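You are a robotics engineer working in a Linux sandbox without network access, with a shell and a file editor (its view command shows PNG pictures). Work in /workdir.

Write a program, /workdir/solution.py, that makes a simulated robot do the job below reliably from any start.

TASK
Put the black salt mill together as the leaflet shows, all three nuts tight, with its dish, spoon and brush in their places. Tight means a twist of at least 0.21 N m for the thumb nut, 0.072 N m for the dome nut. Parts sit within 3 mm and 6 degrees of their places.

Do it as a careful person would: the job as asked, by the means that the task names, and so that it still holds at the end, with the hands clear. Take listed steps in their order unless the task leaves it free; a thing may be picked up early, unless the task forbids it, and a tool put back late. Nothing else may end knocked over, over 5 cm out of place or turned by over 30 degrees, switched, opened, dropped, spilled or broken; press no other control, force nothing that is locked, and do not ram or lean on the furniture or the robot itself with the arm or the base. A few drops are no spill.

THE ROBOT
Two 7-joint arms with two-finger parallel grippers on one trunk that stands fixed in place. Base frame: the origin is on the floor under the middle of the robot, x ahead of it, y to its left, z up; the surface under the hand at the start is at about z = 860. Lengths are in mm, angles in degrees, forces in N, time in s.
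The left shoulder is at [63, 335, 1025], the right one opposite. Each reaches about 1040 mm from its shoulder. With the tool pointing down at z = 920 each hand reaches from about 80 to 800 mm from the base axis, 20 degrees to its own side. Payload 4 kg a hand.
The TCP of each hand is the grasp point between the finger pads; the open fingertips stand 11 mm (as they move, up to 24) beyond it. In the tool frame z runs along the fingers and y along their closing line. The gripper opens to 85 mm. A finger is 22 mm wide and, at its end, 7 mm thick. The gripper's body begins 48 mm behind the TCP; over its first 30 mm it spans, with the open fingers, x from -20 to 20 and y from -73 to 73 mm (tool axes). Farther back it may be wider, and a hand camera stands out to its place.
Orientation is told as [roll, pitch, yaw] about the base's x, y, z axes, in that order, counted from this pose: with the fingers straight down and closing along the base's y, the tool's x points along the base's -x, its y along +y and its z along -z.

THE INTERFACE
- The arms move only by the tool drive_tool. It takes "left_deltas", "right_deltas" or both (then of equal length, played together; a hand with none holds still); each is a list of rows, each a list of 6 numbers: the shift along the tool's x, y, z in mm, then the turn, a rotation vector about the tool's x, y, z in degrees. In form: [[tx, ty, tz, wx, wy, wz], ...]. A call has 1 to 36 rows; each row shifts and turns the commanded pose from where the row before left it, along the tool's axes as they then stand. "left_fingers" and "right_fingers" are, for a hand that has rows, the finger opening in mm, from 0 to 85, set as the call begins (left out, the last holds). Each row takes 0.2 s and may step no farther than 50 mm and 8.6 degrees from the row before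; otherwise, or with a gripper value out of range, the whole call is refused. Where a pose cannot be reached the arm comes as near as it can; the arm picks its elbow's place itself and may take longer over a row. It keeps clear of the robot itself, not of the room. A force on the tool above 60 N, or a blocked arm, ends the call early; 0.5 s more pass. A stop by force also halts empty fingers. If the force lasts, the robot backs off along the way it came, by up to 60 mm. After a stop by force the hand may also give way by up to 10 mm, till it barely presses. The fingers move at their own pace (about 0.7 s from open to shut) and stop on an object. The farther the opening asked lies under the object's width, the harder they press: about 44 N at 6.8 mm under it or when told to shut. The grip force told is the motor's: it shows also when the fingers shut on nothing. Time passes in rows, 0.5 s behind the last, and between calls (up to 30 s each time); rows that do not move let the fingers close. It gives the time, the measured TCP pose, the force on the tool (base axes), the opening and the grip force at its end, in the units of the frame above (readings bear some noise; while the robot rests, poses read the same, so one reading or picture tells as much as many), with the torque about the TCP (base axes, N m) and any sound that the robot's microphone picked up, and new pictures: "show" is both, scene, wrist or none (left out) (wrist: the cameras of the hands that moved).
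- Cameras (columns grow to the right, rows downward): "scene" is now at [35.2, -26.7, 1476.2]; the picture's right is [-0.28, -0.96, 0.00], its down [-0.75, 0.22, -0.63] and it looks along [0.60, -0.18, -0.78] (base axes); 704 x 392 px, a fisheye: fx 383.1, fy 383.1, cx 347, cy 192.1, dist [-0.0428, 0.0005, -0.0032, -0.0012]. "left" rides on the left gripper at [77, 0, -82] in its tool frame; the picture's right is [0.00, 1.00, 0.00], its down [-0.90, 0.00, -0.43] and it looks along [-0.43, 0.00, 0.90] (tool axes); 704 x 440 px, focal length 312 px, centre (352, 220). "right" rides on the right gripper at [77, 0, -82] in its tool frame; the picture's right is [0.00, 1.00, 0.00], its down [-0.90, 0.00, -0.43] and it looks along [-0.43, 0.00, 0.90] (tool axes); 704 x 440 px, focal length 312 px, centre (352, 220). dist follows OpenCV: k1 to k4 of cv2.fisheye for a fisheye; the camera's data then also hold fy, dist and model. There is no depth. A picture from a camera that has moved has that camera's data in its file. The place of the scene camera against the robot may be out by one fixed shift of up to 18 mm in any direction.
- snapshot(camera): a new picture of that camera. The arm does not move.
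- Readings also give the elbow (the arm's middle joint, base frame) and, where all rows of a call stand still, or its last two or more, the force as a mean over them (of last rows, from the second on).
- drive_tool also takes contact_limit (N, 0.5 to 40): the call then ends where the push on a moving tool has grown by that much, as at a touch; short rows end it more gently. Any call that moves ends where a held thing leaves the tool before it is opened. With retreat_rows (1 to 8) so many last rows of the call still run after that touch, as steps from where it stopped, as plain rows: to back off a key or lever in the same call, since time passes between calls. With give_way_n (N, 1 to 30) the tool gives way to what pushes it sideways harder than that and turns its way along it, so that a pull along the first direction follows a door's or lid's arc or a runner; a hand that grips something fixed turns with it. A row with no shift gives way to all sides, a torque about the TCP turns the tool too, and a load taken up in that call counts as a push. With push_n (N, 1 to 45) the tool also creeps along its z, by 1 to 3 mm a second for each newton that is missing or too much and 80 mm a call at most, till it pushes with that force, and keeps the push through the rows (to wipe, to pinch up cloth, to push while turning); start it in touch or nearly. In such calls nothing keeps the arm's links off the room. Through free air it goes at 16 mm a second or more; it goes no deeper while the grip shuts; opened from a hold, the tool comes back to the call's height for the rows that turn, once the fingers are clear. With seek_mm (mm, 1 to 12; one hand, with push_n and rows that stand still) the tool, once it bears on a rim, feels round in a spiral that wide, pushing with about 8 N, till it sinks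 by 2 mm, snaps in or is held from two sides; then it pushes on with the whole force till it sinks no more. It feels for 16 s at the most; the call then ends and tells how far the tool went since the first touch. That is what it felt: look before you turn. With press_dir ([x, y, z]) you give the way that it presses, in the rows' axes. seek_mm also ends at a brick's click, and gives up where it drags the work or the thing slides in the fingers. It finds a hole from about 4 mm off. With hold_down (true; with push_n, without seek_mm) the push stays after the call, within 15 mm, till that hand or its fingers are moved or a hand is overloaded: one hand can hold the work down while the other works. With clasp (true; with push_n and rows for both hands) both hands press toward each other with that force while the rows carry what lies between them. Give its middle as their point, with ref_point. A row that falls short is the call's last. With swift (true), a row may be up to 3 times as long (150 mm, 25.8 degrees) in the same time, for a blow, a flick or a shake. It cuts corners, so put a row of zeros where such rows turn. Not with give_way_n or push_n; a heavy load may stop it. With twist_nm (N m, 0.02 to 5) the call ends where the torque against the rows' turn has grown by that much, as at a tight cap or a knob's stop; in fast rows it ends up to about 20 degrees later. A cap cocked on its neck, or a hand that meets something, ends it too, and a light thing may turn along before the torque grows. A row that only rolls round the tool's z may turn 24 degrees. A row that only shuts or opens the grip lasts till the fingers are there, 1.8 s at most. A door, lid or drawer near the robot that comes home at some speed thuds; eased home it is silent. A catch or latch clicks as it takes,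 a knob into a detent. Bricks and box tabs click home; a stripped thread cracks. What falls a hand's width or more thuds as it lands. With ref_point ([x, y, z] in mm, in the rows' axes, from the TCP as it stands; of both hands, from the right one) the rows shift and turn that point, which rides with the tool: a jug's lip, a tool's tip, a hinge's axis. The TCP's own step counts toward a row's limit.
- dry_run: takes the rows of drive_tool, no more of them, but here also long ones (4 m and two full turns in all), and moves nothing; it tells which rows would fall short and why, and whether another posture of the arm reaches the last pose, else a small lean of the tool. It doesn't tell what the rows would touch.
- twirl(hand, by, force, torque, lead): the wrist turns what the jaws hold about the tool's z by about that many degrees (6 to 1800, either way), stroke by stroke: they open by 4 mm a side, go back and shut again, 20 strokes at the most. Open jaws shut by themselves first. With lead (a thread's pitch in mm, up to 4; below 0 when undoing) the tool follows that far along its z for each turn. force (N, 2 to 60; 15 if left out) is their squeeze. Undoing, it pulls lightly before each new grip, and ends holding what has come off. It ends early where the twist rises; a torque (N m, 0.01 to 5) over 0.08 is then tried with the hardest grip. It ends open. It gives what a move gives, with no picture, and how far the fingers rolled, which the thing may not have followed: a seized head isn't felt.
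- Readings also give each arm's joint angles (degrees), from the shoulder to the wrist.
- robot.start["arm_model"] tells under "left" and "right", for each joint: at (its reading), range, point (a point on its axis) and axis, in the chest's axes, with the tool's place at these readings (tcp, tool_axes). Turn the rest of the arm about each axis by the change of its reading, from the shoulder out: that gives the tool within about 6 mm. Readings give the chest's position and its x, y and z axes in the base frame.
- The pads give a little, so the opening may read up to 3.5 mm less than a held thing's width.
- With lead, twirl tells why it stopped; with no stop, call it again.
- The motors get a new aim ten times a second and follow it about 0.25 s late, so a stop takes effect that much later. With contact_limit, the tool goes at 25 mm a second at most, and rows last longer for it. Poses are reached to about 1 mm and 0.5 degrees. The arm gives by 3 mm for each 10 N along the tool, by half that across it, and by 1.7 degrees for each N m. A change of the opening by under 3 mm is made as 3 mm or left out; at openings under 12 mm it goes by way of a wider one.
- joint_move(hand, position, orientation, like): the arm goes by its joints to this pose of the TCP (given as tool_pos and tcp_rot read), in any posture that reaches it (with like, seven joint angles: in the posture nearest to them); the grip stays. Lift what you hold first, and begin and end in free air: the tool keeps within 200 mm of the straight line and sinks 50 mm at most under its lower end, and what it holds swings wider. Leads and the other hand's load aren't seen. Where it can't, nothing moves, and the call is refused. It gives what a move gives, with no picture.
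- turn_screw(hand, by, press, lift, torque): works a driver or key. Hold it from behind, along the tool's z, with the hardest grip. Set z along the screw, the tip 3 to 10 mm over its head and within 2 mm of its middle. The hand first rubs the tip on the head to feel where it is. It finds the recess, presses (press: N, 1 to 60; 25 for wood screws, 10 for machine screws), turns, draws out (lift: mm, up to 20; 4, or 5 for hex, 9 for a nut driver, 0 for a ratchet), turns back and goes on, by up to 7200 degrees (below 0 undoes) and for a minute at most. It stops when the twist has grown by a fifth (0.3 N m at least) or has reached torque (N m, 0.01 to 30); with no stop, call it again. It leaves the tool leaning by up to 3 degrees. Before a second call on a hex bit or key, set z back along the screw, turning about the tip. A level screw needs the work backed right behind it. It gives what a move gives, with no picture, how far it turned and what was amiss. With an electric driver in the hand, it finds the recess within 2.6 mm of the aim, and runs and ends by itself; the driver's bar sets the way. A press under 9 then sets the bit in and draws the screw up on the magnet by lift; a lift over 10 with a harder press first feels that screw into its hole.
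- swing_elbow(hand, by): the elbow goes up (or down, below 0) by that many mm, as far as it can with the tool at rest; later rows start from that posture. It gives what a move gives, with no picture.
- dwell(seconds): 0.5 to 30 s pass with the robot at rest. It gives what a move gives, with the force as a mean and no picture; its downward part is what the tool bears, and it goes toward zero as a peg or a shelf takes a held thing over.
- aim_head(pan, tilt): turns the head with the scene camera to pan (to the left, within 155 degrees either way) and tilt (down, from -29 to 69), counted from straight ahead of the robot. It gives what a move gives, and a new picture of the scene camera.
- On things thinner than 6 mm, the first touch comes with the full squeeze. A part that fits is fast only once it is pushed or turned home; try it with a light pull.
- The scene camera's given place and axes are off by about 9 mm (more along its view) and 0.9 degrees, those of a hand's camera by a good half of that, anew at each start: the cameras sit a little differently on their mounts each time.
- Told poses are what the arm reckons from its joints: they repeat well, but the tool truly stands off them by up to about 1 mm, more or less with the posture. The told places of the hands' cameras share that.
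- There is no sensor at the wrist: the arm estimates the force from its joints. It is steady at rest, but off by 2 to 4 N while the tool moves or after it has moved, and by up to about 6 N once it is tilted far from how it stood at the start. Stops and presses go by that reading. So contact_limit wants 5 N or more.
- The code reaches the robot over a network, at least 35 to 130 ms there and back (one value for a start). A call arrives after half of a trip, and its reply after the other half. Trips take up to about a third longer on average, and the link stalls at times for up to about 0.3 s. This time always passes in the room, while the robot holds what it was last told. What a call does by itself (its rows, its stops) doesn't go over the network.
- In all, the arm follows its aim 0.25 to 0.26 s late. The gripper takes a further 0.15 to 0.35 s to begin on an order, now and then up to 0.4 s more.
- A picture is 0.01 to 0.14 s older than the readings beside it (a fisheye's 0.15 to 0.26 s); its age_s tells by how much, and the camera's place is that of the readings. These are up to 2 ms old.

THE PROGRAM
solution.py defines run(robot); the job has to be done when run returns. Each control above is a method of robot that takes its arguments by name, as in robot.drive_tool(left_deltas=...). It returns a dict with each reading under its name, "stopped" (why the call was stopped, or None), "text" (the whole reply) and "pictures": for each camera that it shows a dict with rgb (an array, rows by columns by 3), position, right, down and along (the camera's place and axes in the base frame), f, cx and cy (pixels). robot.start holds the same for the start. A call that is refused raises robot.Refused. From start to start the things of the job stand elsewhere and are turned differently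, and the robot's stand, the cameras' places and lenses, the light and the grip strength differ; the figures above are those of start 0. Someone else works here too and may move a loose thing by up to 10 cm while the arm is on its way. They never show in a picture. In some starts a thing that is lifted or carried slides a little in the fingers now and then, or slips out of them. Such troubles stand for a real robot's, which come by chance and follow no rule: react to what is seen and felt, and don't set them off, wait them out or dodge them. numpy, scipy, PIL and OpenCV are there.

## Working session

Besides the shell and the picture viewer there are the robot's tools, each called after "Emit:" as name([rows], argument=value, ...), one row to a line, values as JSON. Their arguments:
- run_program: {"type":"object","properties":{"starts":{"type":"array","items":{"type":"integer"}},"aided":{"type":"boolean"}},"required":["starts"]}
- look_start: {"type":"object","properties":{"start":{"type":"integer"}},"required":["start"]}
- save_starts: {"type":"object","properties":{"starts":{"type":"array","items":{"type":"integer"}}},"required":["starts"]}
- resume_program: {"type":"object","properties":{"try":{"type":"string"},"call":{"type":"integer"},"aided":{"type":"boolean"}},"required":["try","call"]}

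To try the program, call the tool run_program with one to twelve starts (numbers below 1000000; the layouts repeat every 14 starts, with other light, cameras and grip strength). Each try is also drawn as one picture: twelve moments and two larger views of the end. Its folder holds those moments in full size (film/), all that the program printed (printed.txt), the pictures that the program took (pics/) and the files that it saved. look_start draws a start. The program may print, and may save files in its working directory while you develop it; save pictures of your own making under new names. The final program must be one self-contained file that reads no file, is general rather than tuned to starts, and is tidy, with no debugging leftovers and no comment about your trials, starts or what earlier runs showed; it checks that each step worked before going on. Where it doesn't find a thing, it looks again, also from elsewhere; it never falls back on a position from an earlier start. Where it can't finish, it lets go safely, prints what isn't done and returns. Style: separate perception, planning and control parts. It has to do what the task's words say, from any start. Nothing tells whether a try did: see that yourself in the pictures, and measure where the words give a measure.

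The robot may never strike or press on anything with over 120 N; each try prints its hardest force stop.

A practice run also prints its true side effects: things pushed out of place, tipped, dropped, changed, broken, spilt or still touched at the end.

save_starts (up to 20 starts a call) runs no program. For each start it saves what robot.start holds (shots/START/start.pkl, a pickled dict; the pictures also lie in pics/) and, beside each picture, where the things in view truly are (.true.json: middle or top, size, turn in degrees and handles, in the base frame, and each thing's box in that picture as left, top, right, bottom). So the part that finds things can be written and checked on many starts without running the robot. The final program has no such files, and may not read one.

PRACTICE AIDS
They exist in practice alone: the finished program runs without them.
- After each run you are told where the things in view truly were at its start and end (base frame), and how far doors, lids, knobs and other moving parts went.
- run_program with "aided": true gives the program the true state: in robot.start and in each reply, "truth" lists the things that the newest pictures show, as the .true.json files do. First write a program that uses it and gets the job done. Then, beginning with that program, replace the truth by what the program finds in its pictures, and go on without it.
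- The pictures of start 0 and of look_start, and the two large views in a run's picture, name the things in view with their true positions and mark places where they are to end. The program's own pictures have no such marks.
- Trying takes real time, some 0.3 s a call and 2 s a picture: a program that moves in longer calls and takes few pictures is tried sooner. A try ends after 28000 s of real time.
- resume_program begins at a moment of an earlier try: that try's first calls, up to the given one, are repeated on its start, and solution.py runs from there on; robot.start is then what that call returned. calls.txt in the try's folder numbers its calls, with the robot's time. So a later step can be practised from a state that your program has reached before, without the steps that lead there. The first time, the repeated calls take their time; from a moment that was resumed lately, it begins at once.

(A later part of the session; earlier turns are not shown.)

```bash
cd /workdir && cat src/00_head.py src/10_geometry.py src/20_solids.py src/22_parts.py
```

```text
"""Puts the black salt mill together as its leaflet shows.

The file has five parts: geometry and shapes, perception, planning, control,
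and the job that ties them together. Lengths are in mm, angles in degrees.
"""

import itertools
from dataclasses import dataclass, field
from functools import cached_property, lru_cache

import cv2
import numpy as np
from scipy import ndimage
from scipy.spatial import cKDTree
from scipy.spatial.transform import Rotation

# =============================================================================
# Geometry
# =============================================================================

X, Y, Z = np.eye(3)
SIDE = {"left": 1, "right": -1}


def sin(angle):
    return np.sin(np.radians(angle))


def cos(angle):
    return np.cos(np.radians(angle))


def norm(vectors):
    return np.linalg.norm(vectors, axis=-1)


def unit(vectors):
    vectors = np.asarray(vectors, float)
    return vectors / np.maximum(norm(vectors), 1e-9)[..., None]


def dot(a, b):
    return (a * b).sum(-1)


def wrap(angle, period=360.0):
    return (angle + period / 2) % period - period / 2


def heading(vector):
    return np.degrees(np.arctan2(vector[1], vector[0]))


def level(angle):
    """The horizontal unit vector with this heading."""
    return np.array([cos(angle), sin(angle), 0.0])


def angle_between(a, b):
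    return np.degrees(np.arccos(np.clip(dot(unit(a), unit(b)), -1, 1)))


def turn(rotation_vector):
    return cv2.Rodrigues(np.radians(np.asarray(rotation_vector, float)))[0]


def turn_vector(matrix):
    return Rotation.from_matrix(matrix).as_rotvec(degrees=True)


def swing(a, b):
    """The smallest rotation that takes direction a to direction b."""
    axis = np.cross(a, b)
    if norm(axis) < 1e-9:
        axis = np.cross(a, X if abs(a[0]) < 0.9 else Y)
    return turn(unit(axis) * angle_between(a, b))


def grid(*axes):
    return np.stack(np.meshgrid(*axes, indexing="ij"), -1).reshape(-1, len(axes)).astype(float)


class Pose:
    """A rigid placement: rotation R, then shift p."""

    def __init__(self, p=(0, 0, 0), R=None):
        self.p = np.array(p, float)
        self.R = np.eye(3) if R is None else R

    def __matmul__(self, other):
        return Pose(self.R @ other.p + self.p, self.R @ other.R)

    def __call__(self, points):
        return np.asarray(points) @ self.R.T + self.p

    def local(self, points):
        return (np.asarray(points) - self.p) @ self.R

    def inverse(self):
        return Pose(-self.p @ self.R, self.R.T)

    def shifted(self, shift):
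        return Pose(self.p + shift, self.R)

    def turned(self, R, about):
        return Pose(R @ (self.p - about) + about, R @ self.R)

    @property
    def x(self):
        return self.R[:, 0]

    @property
    def y(self):
        return self.R[:, 1]

    @property
    def z(self):
        return self.R[:, 2]


# =============================================================================
# Shapes
# =============================================================================
# A solid gives its edges as rows of (point, tangent, normal, other normal,
# sharp) and its skin as rows of (point, normal, material).

WALNUT, BLACK, BRASS, STEEL, GLASS, BRISTLE, BOARD, TABLE = range(8)


def spread(length, step):
    """Evenly spaced fractions of a length, about one step apart."""
    count = max(1, round(length / step))
    return (np.arange(count) + 0.5) / count


class Lathe:
    """A solid of revolution. The (radius, height) outline runs counter-clockwise."""

    FACET = 10.0
    SHARP = 40.0

    def __init__(self, material, outline, at=(0, 0)):
        self.material = material
        self.outline = np.array(outline, float)
        self.at = np.array([*at, 0.0])
        self.sides = np.roll(self.outline, -1, 0) - self.outline
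        self.normals = unit(self.sides[:, ::-1] * [1, -1])

    @staticmethod
    def _spin(pair, angles):
        return np.c_[pair[0] * cos(angles), pair[0] * sin(angles), np.full(len(angles), pair[1])]

    def edges(self, step):
        rows = []
        facets = np.arange(0, 360, self.FACET)
        for corner, side, normal, before in zip(self.outline, self.sides, self.normals,
                                                np.roll(self.normals, 1, 0)):
            if corner[0] > 0:
                a = 360 * spread(2 * np.pi * corner[0], step)
                sharp = np.full(len(a), angle_between(normal, before) > self.SHARP)
                rows.append(np.c_[self._spin(corner, a) + self.at, self._spin((1, 0), a + 90),
                                  self._spin(before, a), self._spin(normal, a), sharp])
            if side[1] and corner[0] + side[0] / 2 > 0:
                for part in spread(norm(side), step):
                    rows.append(np.c_[self._spin(corner + part * side, facets) + self.at,
                                      self._spin(unit(side), facets),
                                      self._spin(normal, facets - self.FACET / 2),
                                      self._spin(normal, facets + self.FACET / 2), 0 * facets])
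        return np.vstack(rows)

    def skin(self, step):
        rows = []
        for corner, side, normal in zip(self.outline, self.sides, self.normals):
            for point in corner + spread(norm(side), step)[:, None] * side:
                if point[0] > 0:
                    a = 360 * spread(2 * np.pi * point[0], step)
                    rows.append(np.c_[self._spin(point, a) + self.at, self._spin(normal, a),
                                      np.full(len(a), self.material)])
        return np.vstack(rows)

    def contains(self, points):
        radius, height = norm(points[:, :2] - self.at[:2]), points[:, 2]
        inside = np.zeros(len(points), bool)
        for (r, z), (dr, dz) in zip(self.outline, self.sides):
            if dz:
                inside ^= ((z > height) != (z + dz > height)) & (radius < r + (height - z) * dr / dz)
        return inside


def tube(material, outer, inner, bottom, top, at=(0, 0)):
    return Lathe(material, [(inner, bottom), (outer, bottom), (outer, top), (inner, top)], at)


class Block:
    """A box along the axes; each hole is a solid cut out of it from face to face."""

    def __init__(self, material, low, high, holes=()):
        self.material = material
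        self.middle = (np.array(high) + low) / 2
        self.half = (np.array(high) - low) / 2
        self.holes = holes

    def edges(self, step):
        rows = []
        for (a, b, c), s, t in itertools.product(((X, Y, Z), (Y, Z, X), (Z, X, Y)), (-1, 1), (-1, 1)):
            along = 2 * spread(2 * self.half @ a, step)[:, None] - 1
            points = self.middle + self.half * (along * a + s * b + t * c)
            rows.append(np.c_[points, np.tile([*a, *(s * b), *(t * c), 1], (len(points), 1))])
        for hole in self.holes:
            rims = hole.edges(step)
            rims = rims[np.abs(rims[:, 5]) < 0.5]
            rims[:, [6, 7, 9, 10]] *= -1
            rows.append(rims)
        return np.vstack(rows)

    def skin(self, step):
        rows = []
        for axis, sign in itertools.product(range(3), (-1, 1)):
            spans = [[sign] if k == axis else 2 * spread(2 * self.half[k], step) - 1 for k in range(3)]
            points = self.middle + self.half * grid(*spans)
            normal = sign * np.eye(3)[axis]
            points = points[self.contains(points - 0.1 * normal)]
            rows.append(np.c_[points, np.tile([*normal, self.material], (len(points), 1))])
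        return np.vstack(rows)

    def contains(self, points):
        inside = (np.abs(points - self.middle) < self.half).all(1)
        for hole in self.holes:
            inside &= ~hole.contains(points)
        return inside


class Warped:
    """A solid that is stretched and turned by a matrix, then shifted."""

    def __init__(self, solid, matrix, shift):
        self.solid, self.material = solid, solid.material
        self.matrix, self.inverse, self.shift = np.array(matrix, float), np.linalg.inv(matrix), shift

    def edges(self, step):
        rows = self.solid.edges(step)
        return np.c_[rows[:, :3] @ self.matrix.T + self.shift, unit(rows[:, 3:6] @ self.matrix.T),
                     unit(rows[:, 6:9] @ self.inverse), unit(rows[:, 9:12] @ self.inverse), rows[:, 12]]

    def skin(self, step):
        rows = self.solid.skin(step)
        return np.c_[rows[:, :3] @ self.matrix.T + self.shift, unit(rows[:, 3:6] @ self.inverse), rows[:, 6]]

    def contains(self, points):
        return self.solid.contains((points - self.shift) @ self.inverse.T)


class Shape:
    """The solids of one thing, in its own frame: z up from the middle of its foot."""

    def __init__(self, *solids, step=2.0):
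        self.solids = solids
        self.step = step

    def _uncovered(self, rows_of, outward):
        rows = np.vstack([rows_of(solid) for solid in self.solids])
        probes = rows[:, :3] + 0.3 * outward(rows)
        return rows[~np.any([solid.contains(probes) for solid in self.solids], 0)]

    @cached_property
    def edges(self):
        return self._uncovered(lambda s: s.edges(self.step), lambda r: unit(r[:, 6:9] + r[:, 9:12]))

    @cached_property
    def skin(self):
        return self._uncovered(lambda s: s.skin(1.5 * self.step), lambda r: r[:, 3:6])

    @cached_property
    def cloud(self):
        return np.vstack([self.skin[:, :3], self.edges[self.edges[:, 12] > 0, :3]])

    @cached_property
    def low(self):
        return self.edges[:, :3].min(0)

    @cached_property
    def high(self):
        return self.edges[:, :3].max(0)

    @cached_property
    def middle(self):
        return (self.low + self.high) / 2

    @cached_property
    def radius(self):
        return norm(self.cloud - self.middle).max()

    @cached_property
    def _voxels(self):
        cell = self.step / 3
        counts = np.ceil((self.high - self.low) / cell).astype(int)
        centres = self.low + cell * (grid(*map(np.arange, counts)) + 0.5)
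        filled = np.zeros(len(centres), bool)
        for solid in self.solids:
            if solid.material != GLASS:
                filled |= solid.contains(centres)
        return cell, np.pad(filled.reshape(counts), 1)

    def hides(self, points, eye):
        """Which points the opaque solids hide from the eye (all in the shape's frame)."""
        cell, filled = self._voxels
        rays = unit(eye - points)
        enter, leave = box_span(points - self.middle, rays, (self.high - self.low) / 2)
        enter, leave = np.maximum(enter, 1.0), np.minimum(leave, norm(eye - points))
        hidden = enter < leave
        if hidden.any():
            length = (leave - enter)[hidden]
            depth = enter[hidden, None] + length[:, None] * spread(length.max(), self.step)
            cells = (points[hidden, None] + depth[..., None] * rays[hidden, None] - self.low) / cell + 1
            hidden[hidden] = filled[tuple(cells.astype(int).T)].any(0)
        return hidden

    def outline(self, eye):
        """The edges that show from the eye, and which of them border on the background."""
        edges = self.edges
        sight = eye - edges[:, :3]
        first, second = dot(edges[:, 6:9], sight) > 0, dot(edges[:, 9:12], sight) > 0
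        shown = (first != second) | (first & (edges[:, 12] > 0))
        edges, rim = edges[shown], (first != second)[shown]
        lifted = edges[:, :3] + 0.4 * self.step * unit(edges[:, 6:9] + edges[:, 9:12])
        free = ~self.hides(lifted, eye)
        return edges[free], rim[free]

    def face(self, eye):
        """The skin that shows from the eye."""
        skin = self.skin[dot(self.skin[:, 3:6], unit(eye - self.skin[:, :3])) > 0.3]
        return skin[~self.hides(skin[:, :3] + 0.4 * self.step * skin[:, 3:6], eye)]


def box_span(origins, rays, half):
    """How far along each ray it enters and leaves a box about the origin."""
    rays = np.where(np.abs(rays) < 1e-9, 1e-9, rays)
    a, b = (-half - origins) / rays, (half - origins) / rays
    return np.minimum(a, b).max(-1), np.maximum(a, b).min(-1)


PLATE_TOP, STUD_X, STUD_TOP, CUP_X, CUP_Y, CRANK_ARM = 12.0, 68.0, 96.0, 45.0, 54.0, 57.0

SHAPES = {
    "base": Shape(
        Block(BLACK, (-95, -50, 0), (95, 68, PLATE_TOP)),
        tube(BRASS, 33.6, 29.7, PLATE_TOP, 18),
        *[tube(STEEL, 4, 0, PLATE_TOP, STUD_TOP, (side * STUD_X, 0)) for side in (-1, 1)],
        *[tube(BRASS, 10, 6.3, PLATE_TOP, 32, (side * CUP_X, CUP_Y)) for side in (-1, 1)], step=3),
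    "dish": Shape(Lathe(GLASS, [(0, 0), (29, 0), (29, 35), (25, 35), (25, 5), (0, 5)]), step=2.5),
    "pillar": Shape(tube(WALNUT, 11.25, 4.5, 0, 52)),
    "bridge": Shape(Block(WALNUT, (-85, -27, 0), (85, 27, 12),
                          [tube(WALNUT, radius, 0, 0, 12, (x, 0))
                           for radius, x in ((16.6, 0), (4.7, -STUD_X), (4.7, STUD_X))]), step=2.5),
    "thumb nut": Shape(Lathe(BRASS, [(4.2, 0), (8.5, 0), (8.5, 4), (14.8, 4), (14.8, 14), (4.2, 14)]), step=1.6),
    "burr ring": Shape(Lathe(STEEL, [(10.6, 0), (16, 0), (16, 12), (21, 12), (21, 20), (10.6, 20)])),
    "shaft": Shape(
        Lathe(STEEL, [(0, 0), (10, 0), (10, 15), (14, 15), (14, 18), (5, 31), (5, 75), (0, 75)]),
        Block(STEEL, (-3, -3, 75), (3, 3, 84)), tube(STEEL, 2.5, 0, 84, 95), step=1.6),
    "hopper": Shape(tube(GLASS, 24.9, 21.6, 0, 46), tube(BRASS, 25.2, 24.9, 0, 6),
                    tube(BRASS, 25.2, 24.9, 40, 46), step=2.5),
    "cover": Shape(Lathe(WALNUT, [(5.4, 0), (21, 0), (21, 7), (27, 7), (27, 17), (5.4, 17)])),
    "spacer": Shape(tube(BRASS, 9.8, 5.5, 0, 10), step=1.4),
    "crank": Shape(
        Block(BLACK, (-9, -9, 0), (9, 9, 10), [Block(BLACK, (-3.5, -3.5, 0), (3.5, 3.5, 10))]),
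        Block(BLACK, (9, -7, 0), (64, 7, 8)), tube(STEEL, 3, 0, 8, 28, (CRANK_ARM, 0)), step=1.6),
    "grip": Shape(Lathe(WALNUT, [(4, 0), (8, 0), (8, 19), (10.5, 20.5), (11.7, 23.5), (11.7, 28.5),
                                 (10.3, 31.3), (7, 33), (0, 33), (0, 22), (4, 22)]), step=1.6),
    "dome nut": Shape(Lathe(BRASS, [(3, 0), (11, 0), (11, 11), (9.8, 14.8), (7.5, 17.4), (4, 19), (0, 19.5),
                                    (0, 12), (3, 12)]), step=1.4),
    "spoon": Shape(Lathe(WALNUT, [(0, 0), (5.5, 0), (5.6, 30), (5, 58), (3.5, 60), (0, 60)]),
                   tube(STEEL, 1.8, 0, 60, 73),
                   Warped(Lathe(STEEL, [(0, 0), (12.5, 0), (8, 3), (0, 4.3)]),
                          [(1, 0, 0), (0, 0, 1), (0, -1.36, 0)], (0, -1.3, 89))),
    "brush": Shape(Lathe(WALNUT, [(0, 0), (5.5, 0), (5.5, 56), (4, 60), (0, 60)]),
                   Lathe(BRASS, [(0, 60), (4.6, 60), (5.6, 73), (0, 73)]),
                   Lathe(BRISTLE, [(0, 73), (5.3, 73), (7.8, 88), (8, 95), (5.5, 99), (0, 99)])),
}


@dataclass(eq=False)
class Body:
    """A thing of a known shape at a place."""

    kind: str
    pose: Pose
    score: float = 0.0

    @property
    def shape(self):
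        return SHAPES[self.kind]

    @property
    def middle(self):
        return self.pose(self.shape.middle)

    @property
    def cloud(self):
        return self.pose(self.shape.cloud)

    @property
    def tilt(self):
        return angle_between(self.pose.z, Z)
```

```bash
cd /workdir && cat src/25_gripper.py src/30_camera.py src/34_fit.py src/60_arm.py
```

```text
def fingertip(opening):
    """How far the fingertips stand beyond the TCP: the fingers swing on 57 mm links."""
    return np.sqrt(57.15 ** 2 - (opening / 2 - 5.5) ** 2) - 32.55


class Gripper:
    """The hand at one opening, as boxes in the tool's frame."""

    HALF_PAD = 11.0
    PAD_LENGTH = 38.0

    def __init__(self, opening):
        gap, tip = opening / 2, fingertip(opening)
        finger = [((-11, gap, tip - 20), (11, gap + 7.5, tip)),
                  ((-11, gap, tip - 38), (11, gap + 10, tip - 20)),
                  ((-19.5, gap + 1, tip - 53), (19.5, gap + 30, tip - 38)),
                  ((-19.5, 0.6 * gap + 1, tip - 68), (19.5, gap + 32, tip - 53)),
                  ((-20, 0.3 * gap + 3, -78), (20, 62 + 0.26 * gap, tip - 62))]
        mirrored = [((x0, -y1, z0), (x1, -y0, z1)) for (x0, y0, z0), (x1, y1, z1) in finger]
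        palm = [((-20, -40, -78), (20, 40, -48))]
        rest = [((-38, -42, -145), (38, 42, -72)),
                ((-47, -47, -350), (47, 47, -140)),
                ((30, -18, -125), (108, 18, -68)),
                ((30, -48, -180), (80, 48, -135))]
        low, high = np.array(finger + mirrored + palm + rest, float).transpose(1, 0, 2)
        self.middles, self.halves = (low + high) / 2, (high - low) / 2
        self.in_view = slice(0, len(finger + mirrored + palm))

    def corners(self, margin=0.0):
        return self.middles[:, None] + (self.halves[:, None] + margin) * grid(*[(-1, 1)] * 3)

    def finger_corners(self, margin):
        return self.corners(margin)[self.in_view]

    def hides(self, points, eye, margin=0.7):
        """Which points the fingers hide from the eye (all in the tool's frame)."""
        enter, leave = box_span(eye - self.middles[self.in_view], (points - eye)[:, None],
                                self.halves[self.in_view] + margin)
        return ((enter < leave) & (enter < 1) & (leave > 0)).any(1)


@lru_cache(maxsize=None)
def _gripper(half_millimetres):
    return Gripper(half_millimetres / 2)


def gripper(opening):
    return _gripper(round(2 * opening))


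# =============================================================================
# Perception: pictures and the cameras' true mounts
# =============================================================================

@dataclass
class Lens:
    """A hand's camera: its told mount on the tool, and how it truly differs from that."""

    mount: Pose
    offset: Pose = field(default_factory=Pose)
    zoom: float = 1.0
    reading_bias: np.ndarray = field(default_factory=lambda: np.zeros(3))


def told_pose(picture):
    axes = np.c_[picture["right"], picture["down"], picture["along"]]
    return Pose(picture["position"], Rotation.from_matrix(axes).as_matrix())


class View:
    """One picture of a hand's camera, with the tool's pose and opening as they read."""

    def __init__(self, picture, hand, reading, opening, lens):
        self.rgb = np.ascontiguousarray(picture["rgb"])
        self.hand, self.reading, self.opening, self.lens = hand, reading, opening, lens
        self.told, self.told_focal = told_pose(picture), picture["f"]
        self.centre = np.array([picture["cx"], picture["cy"]]) - 0.5
        self.size = np.array(self.rgb.shape[1::-1])
        self.correct()

    def correct(self, sag=Pose()):
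        self.pose = self.told @ self.lens.offset @ sag
        self.tool = self.pose @ (self.lens.mount @ self.lens.offset).inverse()
        self.focal = self.told_focal * self.lens.zoom

    def project(self, points):
        local = self.pose.local(points)
        return self.centre + self.focal * local[..., :2] / np.maximum(local[..., 2:], 1.0)

    def rays(self, pixels):
        flat = (pixels - self.centre) / self.focal
        return np.c_[flat, np.ones(len(flat))] @ self.pose.R.T

    def frames(self, pixels, border=2):
        return ((pixels > border) & (pixels < self.size - 1 - border)).all(-1)

    def shows(self, points):
        """Which points lie in the picture and beside the hand's own fingers."""
        pixels = self.project(points)
        return self.frames(pixels) & (sample(self.beside_hand, pixels) > 0)

    @cached_property
    def beside_hand(self):
        mask = np.full(self.rgb.shape[:2], 255, np.uint8)
        for corners in gripper(self.opening).finger_corners(margin=3.0):
            pixels = np.clip(self.project(self.tool(corners)), -3000, 3000)
            cv2.fillConvexPoly(mask, cv2.convexHull(pixels.astype(np.int32)), 0)
        return mask

    @cached_property
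    def gradients(self):
        """The products xx, xy, yy of the gradients. Colour is stressed, so shadows count for less."""
        lab = cv2.cvtColor(self.rgb.astype(np.float32) / 255, cv2.COLOR_RGB2Lab)
        lab = cv2.GaussianBlur(lab, (0, 0), 0.6) * np.float32([1, 1.5, 1.5])
        gx, gy = (cv2.Scharr(lab, -1, dx, 1 - dx, scale=1 / 32) for dx in (1, 0))
        return np.dstack([dot(gx, gx), dot(gx, gy), dot(gy, gy)])

    def edges_across(self, pixels, normals, reach):
        """Offsets and strengths (0 to 1) of the edges met along each pixel's normal."""
        steps = np.arange(-reach - 1, reach + 2.0)
        xx, xy, yy = np.moveaxis(sample(self.gradients, pixels[:, None] + steps[:, None] * normals[:, None]), -1, 0)
        u, v = normals.T[..., None]
        energy = np.maximum(xx * u * u + 2 * xy * u * v + yy * v * v, 1e-6)
        strength = energy / (energy + 4.0 ** 2) * (energy / (xx + yy + 1e-6)) ** 3
        height = np.log(energy + 1)
        rise, fall = height[:, 1:-1] - height[:, :-2], height[:, 1:-1] - height[:, 2:]
        peak = (rise > 0) & (fall >= 0)
        return steps[1:-1] + peak * (rise - fall) / np.where(peak, 2 * (rise + fall), 1), peak * strength[:, 1:-1]


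def sample(image, pixels):
    """The image's values at pixels of any array shape, interpolated."""
    flat = np.asarray(pixels, np.float32).reshape(-1, 2)
    width = min(max(len(flat), 1), 4096)
    padded = np.zeros((max(-(-len(flat) // width), 1) * width, 2), np.float32)
    padded[:len(flat)] = flat
    values = cv2.remap(image, padded.reshape(-1, width, 2), None, cv2.INTER_LINEAR,
                       borderMode=cv2.BORDER_REPLICATE)
    return values.reshape(len(padded), -1)[:len(flat)].reshape(np.shape(pixels)[:-1] + image.shape[2:])


def match_features(views):
    """Rows of (view, other view, pixel, other pixel) for spots that two views share."""
    sift = cv2.SIFT_create(1500, contrastThreshold=0.012, enable_precise_upscale=True)
    found = []
    for view in views:
        mask = cv2.erode(view.beside_hand, np.ones((45, 45), np.uint8))
        spots, looks = sift.detectAndCompute(cv2.cvtColor(view.rgb, cv2.COLOR_RGB2GRAY), mask)
        looks = np.sqrt(looks / looks.sum(1, keepdims=True)) if len(spots) > 2 else None
        found.append((np.array([spot.pt for spot in spots]), looks))
    rows = []
    for i, j in itertools.combinations(range(len(views)), 2):
        baseline = views[j].pose.p - views[i].pose.p
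        if not 40 < norm(baseline) < 380 or found[i][1] is None or found[j][1] is None:
            continue
        distance = 1 - found[i][1] @ found[j][1].T
        best, nearest = distance.argmin(1), np.partition(distance, 1, axis=1)
        good = (nearest[:, 0] < 0.6 * nearest[:, 1]) & (distance.argmin(0)[best] == np.arange(len(best)))
        here, there = found[i][0][good], found[j][0][best[good]]
        planes = unit(np.cross(views[i].rays(here), baseline))
        good = np.abs(dot(planes, unit(views[j].rays(there)))) < 0.1
        rows.append(np.c_[np.tile([i, j], (good.sum(), 1)), here[good], there[good]])
    return np.vstack(rows)


def settle_mount(views):
    """Splits what one hand's views tell into the camera's mount and a fixed error of the TCP reading."""
    lens = views[0].lens
    terms = np.vstack([np.c_[view.reading.R, np.eye(3)] for view in views])
    gaps = np.concatenate([view.told.p - view.reading.p for view in views])
    place, lens.reading_bias = np.linalg.lstsq(terms, gaps, rcond=None)[0].reshape(2, 3)
    axes = Rotation.from_matrix([view.reading.R.T @ view.told.R for view in views]).mean()
    lens.mount = Pose(place, axes.as_matrix())


def calibrate(views, matches):
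    """Finds each camera's true mount and each view's sag, so that matched rays meet.

    Returns the median miss in pixels.
    """
    for hand in SIDE:
        settle_mount([view for view in views if view.hand == hand])
    first, second = matches[:, :2].T.astype(int)
    side = np.array([list(SIDE).index(view.hand) for view in views])
    told_R = np.array([view.told.R for view in views])
    told_p = np.array([view.told.p for view in views])
    focal, centre = views[0].told_focal, views[0].centre
    leeway = np.r_[np.tile([20, 20, 20, 3, 3, 3, 0.002], 2), np.tile([0.7] * 3 + [0.1] * 3, len(views))]

    def misses(x):
        mounts, sags = x[:14].reshape(2, 7)[side], x[14:].reshape(-1, 6)
        R = told_R @ Rotation.from_rotvec(mounts[:, 3:6] + sags[:, 3:], degrees=True).as_matrix()
        p = told_p + np.einsum("nij,nj->ni", told_R, mounts[:, :3] + sags[:, :3])
        a, b = (np.einsum("nij,nj->ni", R[k], np.c_[pixels - centre, focal * (1 + mounts[k, 6])])
                for k, pixels in ((first, matches[:, 2:4]), (second, matches[:, 4:6])))
        baseline = p[second] - p[first]
        slopes = [np.einsum("nji,nj->ni", R[k], np.cross(ray, baseline))[:, :2]
                  for k, ray in ((first, b), (second, a))]
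        return dot(np.cross(a, b), baseline) / norm(np.hstack(slopes))

    x = np.zeros(len(leeway))
    for scale, count in [(s, 14) for s in (10, 5, 2, 1, 0.6)] + [(0.4, len(x))] * 3:
        miss = misses(x)
        slope = np.array([(misses(x + 1e-5 * e) - miss) / 1e-5 for e in np.eye(len(x))[:count]])
        weighted, stiffness = slope / (1 + (miss / scale) ** 2), leeway[:count] ** -2
        x[:count] -= np.linalg.solve(weighted @ slope.T + np.diag(stiffness),
                                     weighted @ miss + stiffness * x[:count])
    for view, mount, sag in zip(views, x[:14].reshape(2, 7)[side], x[14:].reshape(-1, 6)):
        view.lens.offset, view.lens.zoom = Pose(mount[:3], turn(mount[3:6])), 1 + mount[6]
        view.correct(Pose(sag[:3], turn(sag[3:])))
    return np.median(np.abs(misses(x)))


def triangulate(views, matches):
    """The matched spots whose rays meet cleanly, as points in the room."""
    points = []
    for i, j in np.unique(matches[:, :2], axis=0).astype(int):
        rows = matches[(matches[:, 0] == i) & (matches[:, 1] == j)]
        a, b = unit(views[i].rays(rows[:, 2:4])), unit(views[j].rays(rows[:, 4:6]))
        across, baseline = np.cross(a, b), views[j].pose.p - views[i].pose.p
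        depth = dot(np.cross(baseline, b), across) / np.maximum(dot(across, across), 1e-9)
        met = views[i].pose.p + depth[:, None] * a
        good = (norm(views[j].project(met) - rows[:, 4:6]) < 0.8) & (norm(across) > 0.15) & (depth > 100)
        points.append(met[good])
    return np.vstack(points)


# =============================================================================
# Perception: fitting a shape's outline to pictures
# =============================================================================

def in_sight(view, points, others):
    """Which points the view shows, behind neither the fingers nor other bodies."""
    eye = view.pose.p
    seen = view.frames(view.project(points), 4)
    seen &= ~gripper(view.opening).hides(view.tool.local(points), view.tool.local(eye))
    if seen.any():
        middle = points.mean(0)
        extent, ray = norm(points - middle).max(), unit(middle - eye)
        for other in others:
            if norm(np.cross(other.middle - eye, ray)) < extent + other.shape.radius:
                seen &= ~other.shape.hides(other.pose.local(points - 1.5 * ray), other.pose.local(eye))
    return seen


class Trace:
    """The picture edges that lie across the outline of some bodies in one view."""

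    def __init__(self, bodies, view, others, pivot, reach):
        points, tangents, weights = [], [], []
        for body in bodies:
            edges, rim = body.shape.outline(body.pose.local(view.pose.p))
            at = body.pose(edges[:, :3])
            seen = in_sight(view, at, [b for b in (*bodies, *others) if b is not body])
            points.append(at[seen])
            tangents.append(edges[seen, 3:6] @ body.pose.R.T)
            weights.append(np.where(rim[seen], 1.0, 0.5) * body.shape.step)
        self.points, self.weights = np.vstack(points), np.concatenate(weights)
        local = view.pose.local(self.points)
        self.pixels = view.project(self.points)
        along = view.project(self.points + np.vstack(tangents)) - self.pixels
        self.weights *= norm(along)
        across = unit(along[:, ::-1] * [-1, 1])
        pull = np.c_[across, -dot(across, local[:, :2]) / local[:, 2]] * view.focal / local[:, 2:]
        pull = pull @ view.pose.R.T
        self.slopes = np.c_[pull, np.radians(np.cross(self.points - pivot, pull))]
        self.offsets, self.strengths = view.edges_across(self.pixels, across, reach)


def stiffness(shift, spin, axes=np.eye(3)):
    """How firmly a pose is known, from its leeway along and about three axes."""
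    both = np.kron(np.eye(2), axes)
    return both @ np.diag(np.r_[np.broadcast_to(shift, 3), np.broadcast_to(spin, 3)] ** -2.0) @ both.T


FREE = stiffness(20, 30)
STANDING = stiffness((20, 20, 0.15), (0.1, 0.1, 30))


def fit(bodies, views, prior=FREE, others=(), blurs=(3.0, 1.5, 0.8)):
    """Moves the bodies as one until their outline lies on the pictures' edges.

    Returns the motion and the share of the outline that has then found an edge.
    """
    pivot, x = bodies[0].middle, np.zeros(6)
    motion, share = Pose(), 0.0
    for blur in blurs:
        moved = [Body(body.kind, motion @ body.pose) for body in bodies]
        traces = [Trace(moved, view, others, pivot + x[:3], round(2.5 * blur + 1)) for view in views]
        slopes, offsets, strengths, weights = (np.concatenate([getattr(t, name) for t in traces])
                                               for name in ("slopes", "offsets", "strengths", "weights"))
        if weights.sum() < 15:
            return motion, 0.0
        step = np.zeros(6)
        for _ in range(8):
            gaps = offsets - (slopes @ step)[:, None]
            votes = strengths * np.exp(-0.5 * (gaps / blur) ** 2)
            share = votes.max(1) @ weights / weights.sum()
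            votes *= (0.3 * weights / (votes.sum(1) + 0.2) / blur ** 2)[:, None]
            step += np.linalg.solve((slopes.T * votes.sum(1)) @ slopes + prior,
                                    slopes.T @ dot(votes, gaps) - prior @ (x + step))
        motion = motion.turned(turn(step[3:]), pivot + x[:3]).shifted(step[:3])
        x += step
    return motion, share


def refit(body, views, prior=FREE, others=(), blurs=(3.0, 1.5, 0.8)):
    motion, share = fit([body], views, prior, others, blurs)
    return Body(body.kind, motion @ body.pose, share)


# =============================================================================
# Control
# =============================================================================

FINGERS_DOWN = np.diag([-1.0, 1.0, -1.0])
STILL = [0.0] * 6


def facing(yaw, lean=0.0, toward=0.0):
    """The tool's axes for a yaw, with the fingers leaning toward a heading."""
    return turn(lean * level(toward - 90)) @ turn(yaw * Z) @ FINGERS_DOWN


class Link:
    """The robot, and what it told last."""

    def __init__(self, robot):
        self.robot = robot
        self.state = dict(robot.start)

    def call(self, name, **arguments):
        reply = getattr(self.robot, name)(**arguments)
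        self.state.update(reply)
        return reply


class Arm:
    """One arm with its gripper and camera."""

    def __init__(self, link, hand):
        self.link, self.hand, self.side = link, hand, SIDE[hand]
        self.lens = Lens(self.reading.inverse() @ told_pose(self._picture()))

    def told(self, name):
        return self.link.state[f"{self.hand}_{name}"]

    @property
    def reading(self):
        axes = Rotation.from_euler("xyz", self.told("tcp_rot"), degrees=True).as_matrix()
        return Pose(self.told("tool_pos"), axes @ FINGERS_DOWN)

    @property
    def pose(self):
        return self.reading.shifted(self.lens.reading_bias)

    @property
    def opening(self):
        return self.told("opening")

    @property
    def force(self):
        return np.array(self.told("wrist_force"))

    def _picture(self):
        return self.link.call("snapshot", camera=self.hand)["pictures"][self.hand]

    def look(self):
        return View(self._picture(), self.hand, self.reading, self.opening, self.lens)

    def drive(self, rows, fingers=None, **options):
        """Plays the rows, in as many calls as it takes. Returns why it stopped early, or None."""
        if fingers is not None:
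            options[f"{self.hand}_fingers"] = float(np.clip(fingers, 0, 85))
        for first in range(0, len(rows), 36):
            options[f"{self.hand}_deltas"] = rows[first:first + 36]
            stopped = self.link.call("drive_tool", **options)["stopped"]
            if stopped:
                return stopped
        return None

    def rows_to(self, goals, step, spin):
        rows, here = [], self.pose
        for goal in goals:
            shift, rotation = goal.p - here.p, turn_vector(here.R.T @ goal.R)
            count = int(max(norm(shift) / step, norm(rotation) / spin)) + 1
            rows += [(np.r_[shift @ here.R @ turn(rotation * k / count), rotation] / count).tolist()
                     for k in range(count)]
            here = goal
        return rows

    def move(self, *goals, step=40.0, spin=8.0, rest=0, **options):
        return self.drive(self.rows_to(goals, step, spin) + [STILL] * rest, **options)
```

```bash
cd /workdir && cat dev/x0.py dev/x1.py dev/load.py
```

```text
import sys,pickle,time,os
sys.stdout=open('log.txt','w',buffering=1)
np.set_printoptions(precision=2,suppress=True,linewidth=170)
NAMES={'mill base':'base','small glass dish':'dish','wooden pillar':'pillar','wooden bridge':'bridge','burr ring':'burr ring','burr shaft':'shaft','glass hopper':'hopper','hopper cover':'cover','spacer ring':'spacer','iron crank':'crank','wooden grip':'grip','salt spoon':'spoon','burr brush':'brush','thumb nut':'thumb nut','dome nut':'dome nut'}
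def true_body(t):
    k=NAMES[t['name']]; R=turn(t['yaw']*Z)
    p=np.array(t['centre'])-R@SHAPES[k].middle; p[2]=t['foot_top_z'][0]
    return Body(k,Pose(p,R))
def yaw_of(R): return heading(-R[:,0])
class Ex:
    def __init__(s,robot,tag):
        s.link=Link(robot); s.A={h:Arm(s.link,h) for h in SIDE}; s.tag=tag
        f=f'/workdir/dev/cache/cal_{tag}.pkl'
        if robot.start['clock']>1:
            for h,(m,o,z,b) in pickle.load(open(f,'rb')).items():
                l=s.A[h].lens; l.mount=Pose(*m); l.offset=Pose(*o); l.zoom=z; l.reading_bias=b
            return
        for a in s.A.values(): s.home(a)
        V=[]
        for a in s.A.values():
            for x,ys,yaw,lean in [(500,(420,250,80),90,15),(660,(70,260,450),180,40),(640,(500,330,150),270,10),(470,(130,390),180,25)]:
                for y in ys:
                    a.move(Pose((x,a.side*y,1085),facing(a.side*yaw,lean)),rest=2); V.append(a.look())
            s.home(a)
        print('cal',calibrate(V,match_features(V)))
        pickle.dump({h:((a.lens.mount.p,a.lens.mount.R),(a.lens.offset.p,a.lens.offset.R),a.lens.zoom,a.lens.reading_bias) for h,a in s.A.items()},open(f,'wb'))
    def home(s,a):
        s.link.call('joint_move',hand=a.hand,position=[380,a.side*400,1130],orientation=[0,0,a.side*135],like=[-60,22,-60,85,20,90,40])
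    def rep(s,a,tag,goal=None):
        print('  ',tag,'t',s.link.state['clock'],'p',a.pose.p,'' if goal is None else ('err',a.pose.p-goal.p,turn_vector(a.pose.R@goal.R.T)),'F',a.force,'T',a.told('wrist_torque'),'w',a.opening,a.told('finger_force'),'q7',a.told('joint angles')[6],s.link.state['stopped'])
    def settle(s,a,goal,tol=.15,v=False):
        for k in range(4):
            a.move(goal,step=15,rest=2)
            if v: s.rep(a,'settle',goal)
            if norm(a.pose.p-goal.p)<tol+.1: break
    def travel(s,a,goal,zs=1060,**kw):
        p=a.pose; y0=a.side*((a.side*yaw_of(p.R))%360); y1=a.side*((a.side*yaw_of(goal.R))%360)
        z=max(zs,goal.p[2])
        a.move(Pose((*p.p[:2],max(z,p.p[2])),p.R),Pose((*(p.p+goal.p)[:2]/2,z),facing((y0+y1)/2)),Pose((*goal.p[:2],z),goal.R),goal,rest=1,**kw)
    def tr(s,name): print('   TRUE',[(t['name'],t['centre'],t['yaw'],t['tilt']) for t in s.link.state.get('truth',[]) if NAMES.get(t['name']) in name])
    def pick(s,a,b,w,depth,yaw,zs=1060):
        top=b.pose.p[2]+b.shape.high[2]; z=top-depth+fingertip(w)
        off=np.array([22,0,0]) if b.kind=='crank' else np.zeros(3)
        s.travel(a,Pose((*b.pose(off)[:2],top+45),facing(yaw)),zs,fingers=min(85,w+24))
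        v=a.look(); b=refit(b,[v],STANDING); print(b.kind,'pre',b.pose.p,round(b.score,2))
        g=Pose((*b.pose(off)[:2],z),facing(yaw)); s.settle(a,g)
        a.drive([STILL]*3,fingers=max(0,w-10)); s.rep(a,'gripped',g)
        v=a.look(); f=refit(b,[v],STANDING); print('   in hand',(v.tool.inverse()@f.pose).p,round(f.score,2))
        return v.tool.inverse()@f.pose
    def hover(s,a,kind,hold,mill,seat,entry,yaw,zs=1060,off=(0,0,0)):
        """seat: pose in base frame; entry: height over the seat where it first touches"""
        def goal():
            S=mill[0].pose@seat; R=facing(yaw) if yaw is not None else facing(yaw_of((S@hold.inverse()).R))
            return Pose(S.p-R@hold.p+off,R)
        s.travel(a,goal().shifted((entry+12)*Z),zs)
        for k in range(2):
            if k: s.settle(a,goal().shifted((entry+3)*Z))
            v=a.look(); held=Body(kind,v.tool@hold)
            m,sh=fit(mill,[v],STANDING,[held]); print('   mill moved',m(mill[0].pose.p)-mill[0].pose.p,turn_vector(m.R),round(sh,2))
            for b in mill: b.pose=m@b.pose
            f=refit(held,[v],stiffness((3,3,.15),(.3,.3,3)),mill); hold=v.tool.inverse()@f.pose; ff=refit(held,[v],stiffness(3,3),mill); h2=v.tool.inverse()@ff.pose
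            print('   in hand',hold.p,round(f.score,2),'free',h2.p,h2.z,round(ff.score,2))
        s.settle(a,goal().shifted((entry+3)*Z),v=True)
        return goal()
    def insert(s,a,g):
        a.move(g.shifted(-2*Z),step=3,contact_limit=7); s.rep(a,'down',g)
        if a.pose.p[2]>g.p[2]+2:
            a.drive([STILL]*3,push_n=10,seek_mm=3); s.rep(a,'seek',g); print(s.extra())
    def extra(s): return [l for l in s.link.state['text'].split('\n') if not l.startswith(('left_','right_','chest','head','clock'))]
    def release(s,a,w,up=50):
        a.drive([STILL]*2,fingers=w+14); a.move(a.pose.shifted(up*Z),step=20,rest=1); a.look()
def run(robot):
    e=Ex(robot,'s4'); L=e.A['left']
    T=[true_body(t) for t in robot.start['truth'] if t['name'] in NAMES]
    get=lambda k:[b for b in T if b.kind==k]
    mill=get('base')
    # how the arm settles
    g=Pose((500,250,1050),facing(180)); L.move(g); e.rep(L,'arrive',g)
    for k in range(3): L.drive([STILL]); e.rep(L,'still',g)
    for k in range(3): L.move(g); e.rep(L,'again',g)
    for k in range(4): L.drive([[.2,0,0,0,0,0]]); e.rep(L,'nudge',g)
    for b,w,depth,seat,entry,yaw,off in [(get('dish')[0],58,14,(0,0,12),6,200,(0,0,0)),(get('pillar')[0],22,15,(-68,0,12),84,200,(0,0,0)),(get('pillar')[1],22,15,(68,0,12),84,200,(1.2,0,0)),(get('bridge')[0],54,10,(0,0,64),32,277,(0,0,0))]:
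        hold=e.pick(L,b,w,depth,yaw)
        g=e.hover(L,b.kind,hold,mill,Pose(seat),entry,yaw if b.kind!='bridge' else None,off=off)
        e.insert(L,g); e.release(L,w); e.tr([b.kind,'base']); mill.append(Body(b.kind,mill[0].pose@Pose(seat)))
    for b,x,tq in zip(get('thumb nut'),(-68,68),(0.3,0.45)):
        hold=e.pick(L,b,30,10,230)
        g=e.hover(L,b.kind,hold,mill,Pose((x,0,76)),20,230)
        L.move(g.shifted(-2*Z),step=1.5,contact_limit=6); e.rep(L,'down',g); L.look(); e.tr([b.kind])
        for k in range(5):
            e.link.call('twirl',hand='left',by=360 if k==0 else 1800,force=25,torque=tq,lead=2.0); e.rep(L,'twirl',g); print(e.extra()); st=e.link.state['text']; L.look(); e.tr([b.kind,'base'])
            if L.pose.p[2]<g.p[2]+1.5: break
        e.release(L,30); mill.append(Body(b.kind,mill[0].pose@Pose((x,0,76))))
    pickle.dump([(b.kind,b.pose.p,b.pose.R) for b in mill],open('/workdir/dev/cache/mill_s4.pkl','wb'))
import sys,glob,json,pickle,os,time
sys.path.insert(0,'/workdir/dev')
from sol import *
np.set_printoptions(precision=2,suppress=True,linewidth=170)
NOM=Pose((76.9,0,-81.4),turn(-25.47*Y)@turn(90*Z))
def pic_view(f,lenses,opening=85):
    p=json.load(open(f[:-4]+'.json')); p['rgb']=cv2.imread(f)[...,::-1]
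    h='left' if 'left' in os.path.basename(f) else 'right'
    v=View(p,h,told_pose(p)@NOM.inverse(),opening,lenses[h]); v.name=os.path.basename(f)[:-4]; return v
def run_views(run,n=22):
    """all wrist pictures of a run, calibrated on the first n"""
    lenses={h:Lens(NOM) for h in SIDE}
    fs=[f for f in sorted(glob.glob(f'/workdir/runs/{run}/pics/*.png'),key=lambda f:int(os.path.basename(f).split('_')[0])) if '000_' not in f and 'scene' not in f]
    V=[pic_view(f,lenses) for f in fs]
    c=f'/workdir/dev/cache/{run}.pkl'; os.makedirs('/workdir/dev/cache',exist_ok=True)
    if not os.path.exists(c):
        m=match_features(V[:n]); e=calibrate(V[:n],m)
        pickle.dump(({h:(l.offset.p,l.offset.R,l.zoom) for h,l in lenses.items()},[(v.pose.p,v.pose.R) for v in V[:n]],m,e),open(c,'wb'))
    L,P,m,e=pickle.load(open(c,'rb'))
    for h in L: lenses[h].offset=Pose(*L[h][:2]); lenses[h].zoom=L[h][2]
    for v in V: v.correct(); v.__dict__.pop('beside_hand',None)
    for v,p in zip(V,P): v.pose=Pose(*p)
    return V,m,lenses,e
SURVEYS={s:f'006_start{s}' for s in (0,1,2,3,5,6,7,8,9,10,11,12)}; SURVEYS[13]='005_start13'
def survey_views(s): return run_views(SURVEYS[s],26 if s==13 else 22)
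def save(im,name='m'): cv2.imwrite(f'/workdir/dev/{name}.png',np.ascontiguousarray(im[...,::-1]) if im.ndim==3 else im)
def tile(ims,cols):
    H=max(i.shape[0] for i in ims);W=max(i.shape[1] for i in ims); out=np.zeros((-(-len(ims)//cols)*H,cols*W,3),np.uint8)
    for k,im in enumerate(ims): out[k//cols*H:k//cols*H+im.shape[0],k%cols*W:k%cols*W+im.shape[1]]=im
    return out
NAMES={'mill base':'base','small glass dish':'dish','wooden pillar':'pillar','wooden bridge':'bridge','burr ring':'burr ring','burr shaft':'shaft','glass hopper':'hopper','hopper cover':'cover','spacer ring':'spacer','iron crank':'crank','wooden grip':'grip','salt spoon':'spoon','burr brush':'brush','thumb nut':'thumb nut','dome nut':'dome nut'}
def truth(s,every=False):
    d={}
    def add(t):
        if not any(k[0]==t['name'] and norm(np.array(k[1])-t['centre'])<6 for k in d): d[(t['name'],tuple(t['centre']))]=t
    if s in SURVEYS:
        for r in pickle.load(open(f'/workdir/runs/{SURVEYS[s]}/data.pkl','rb')):
            for t in r['st']['truth']: add(t)
    for q in os.listdir('/workdir/shots'):
        if int(q)%14==s%14:
            for f in glob.glob(f'/workdir/shots/{q}/pics/*.true.json'):
                for t in json.load(open(f))['things']: add(t)
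    return [t for t in d.values() if every or t["name"] in NAMES]
def true_body(t):
    k=NAMES[t['name']]; R=turn(t['yaw']*Z)@turn(t['tilt']*X)
    p=np.array(t['centre'])-R@SHAPES[k].middle
    if t['tilt']==0: p[2]=t['foot_top_z'][0]
    return Body(k,Pose(p,R))
def overlay(v,bodies,size=200,others=(),pad=1.3,draw=True,centre=None,rad=None,label=None):
    c=v.project(bodies[0].middle if centre is None else centre); r=pad*(rad or bodies[0].shape.radius)*v.focal/v.pose.local(bodies[0].middle if centre is None else centre)[2]; s=size/2/r
    im=cv2.warpAffine(v.rgb,np.array([[s,0,size/2-s*c[0]],[0,s,size/2-s*c[1]]]),(size,size),flags=cv2.INTER_CUBIC)
    if draw:
        t=Trace(bodies,v,others,bodies[0].middle,1)
        for q in (t.pixels-c)*s+size/2: cv2.circle(im,(int(q[0]*8),int(q[1]*8)),5,(0,255,255),-1,cv2.LINE_AA,3)
    im=np.ascontiguousarray(im[::-1,::-1])
    if label: cv2.putText(im,label,(2,11),0,.38,(0,0,0),3); cv2.putText(im,label,(2,11),0,.38,(255,255,255),1)
    return im
def best_views(V,b,n=8):
    vs=[v for v in V if v.shows(b.middle[None])[0]]
    return sorted(vs,key=lambda v:norm(v.pose.p-b.middle))[:n]
```

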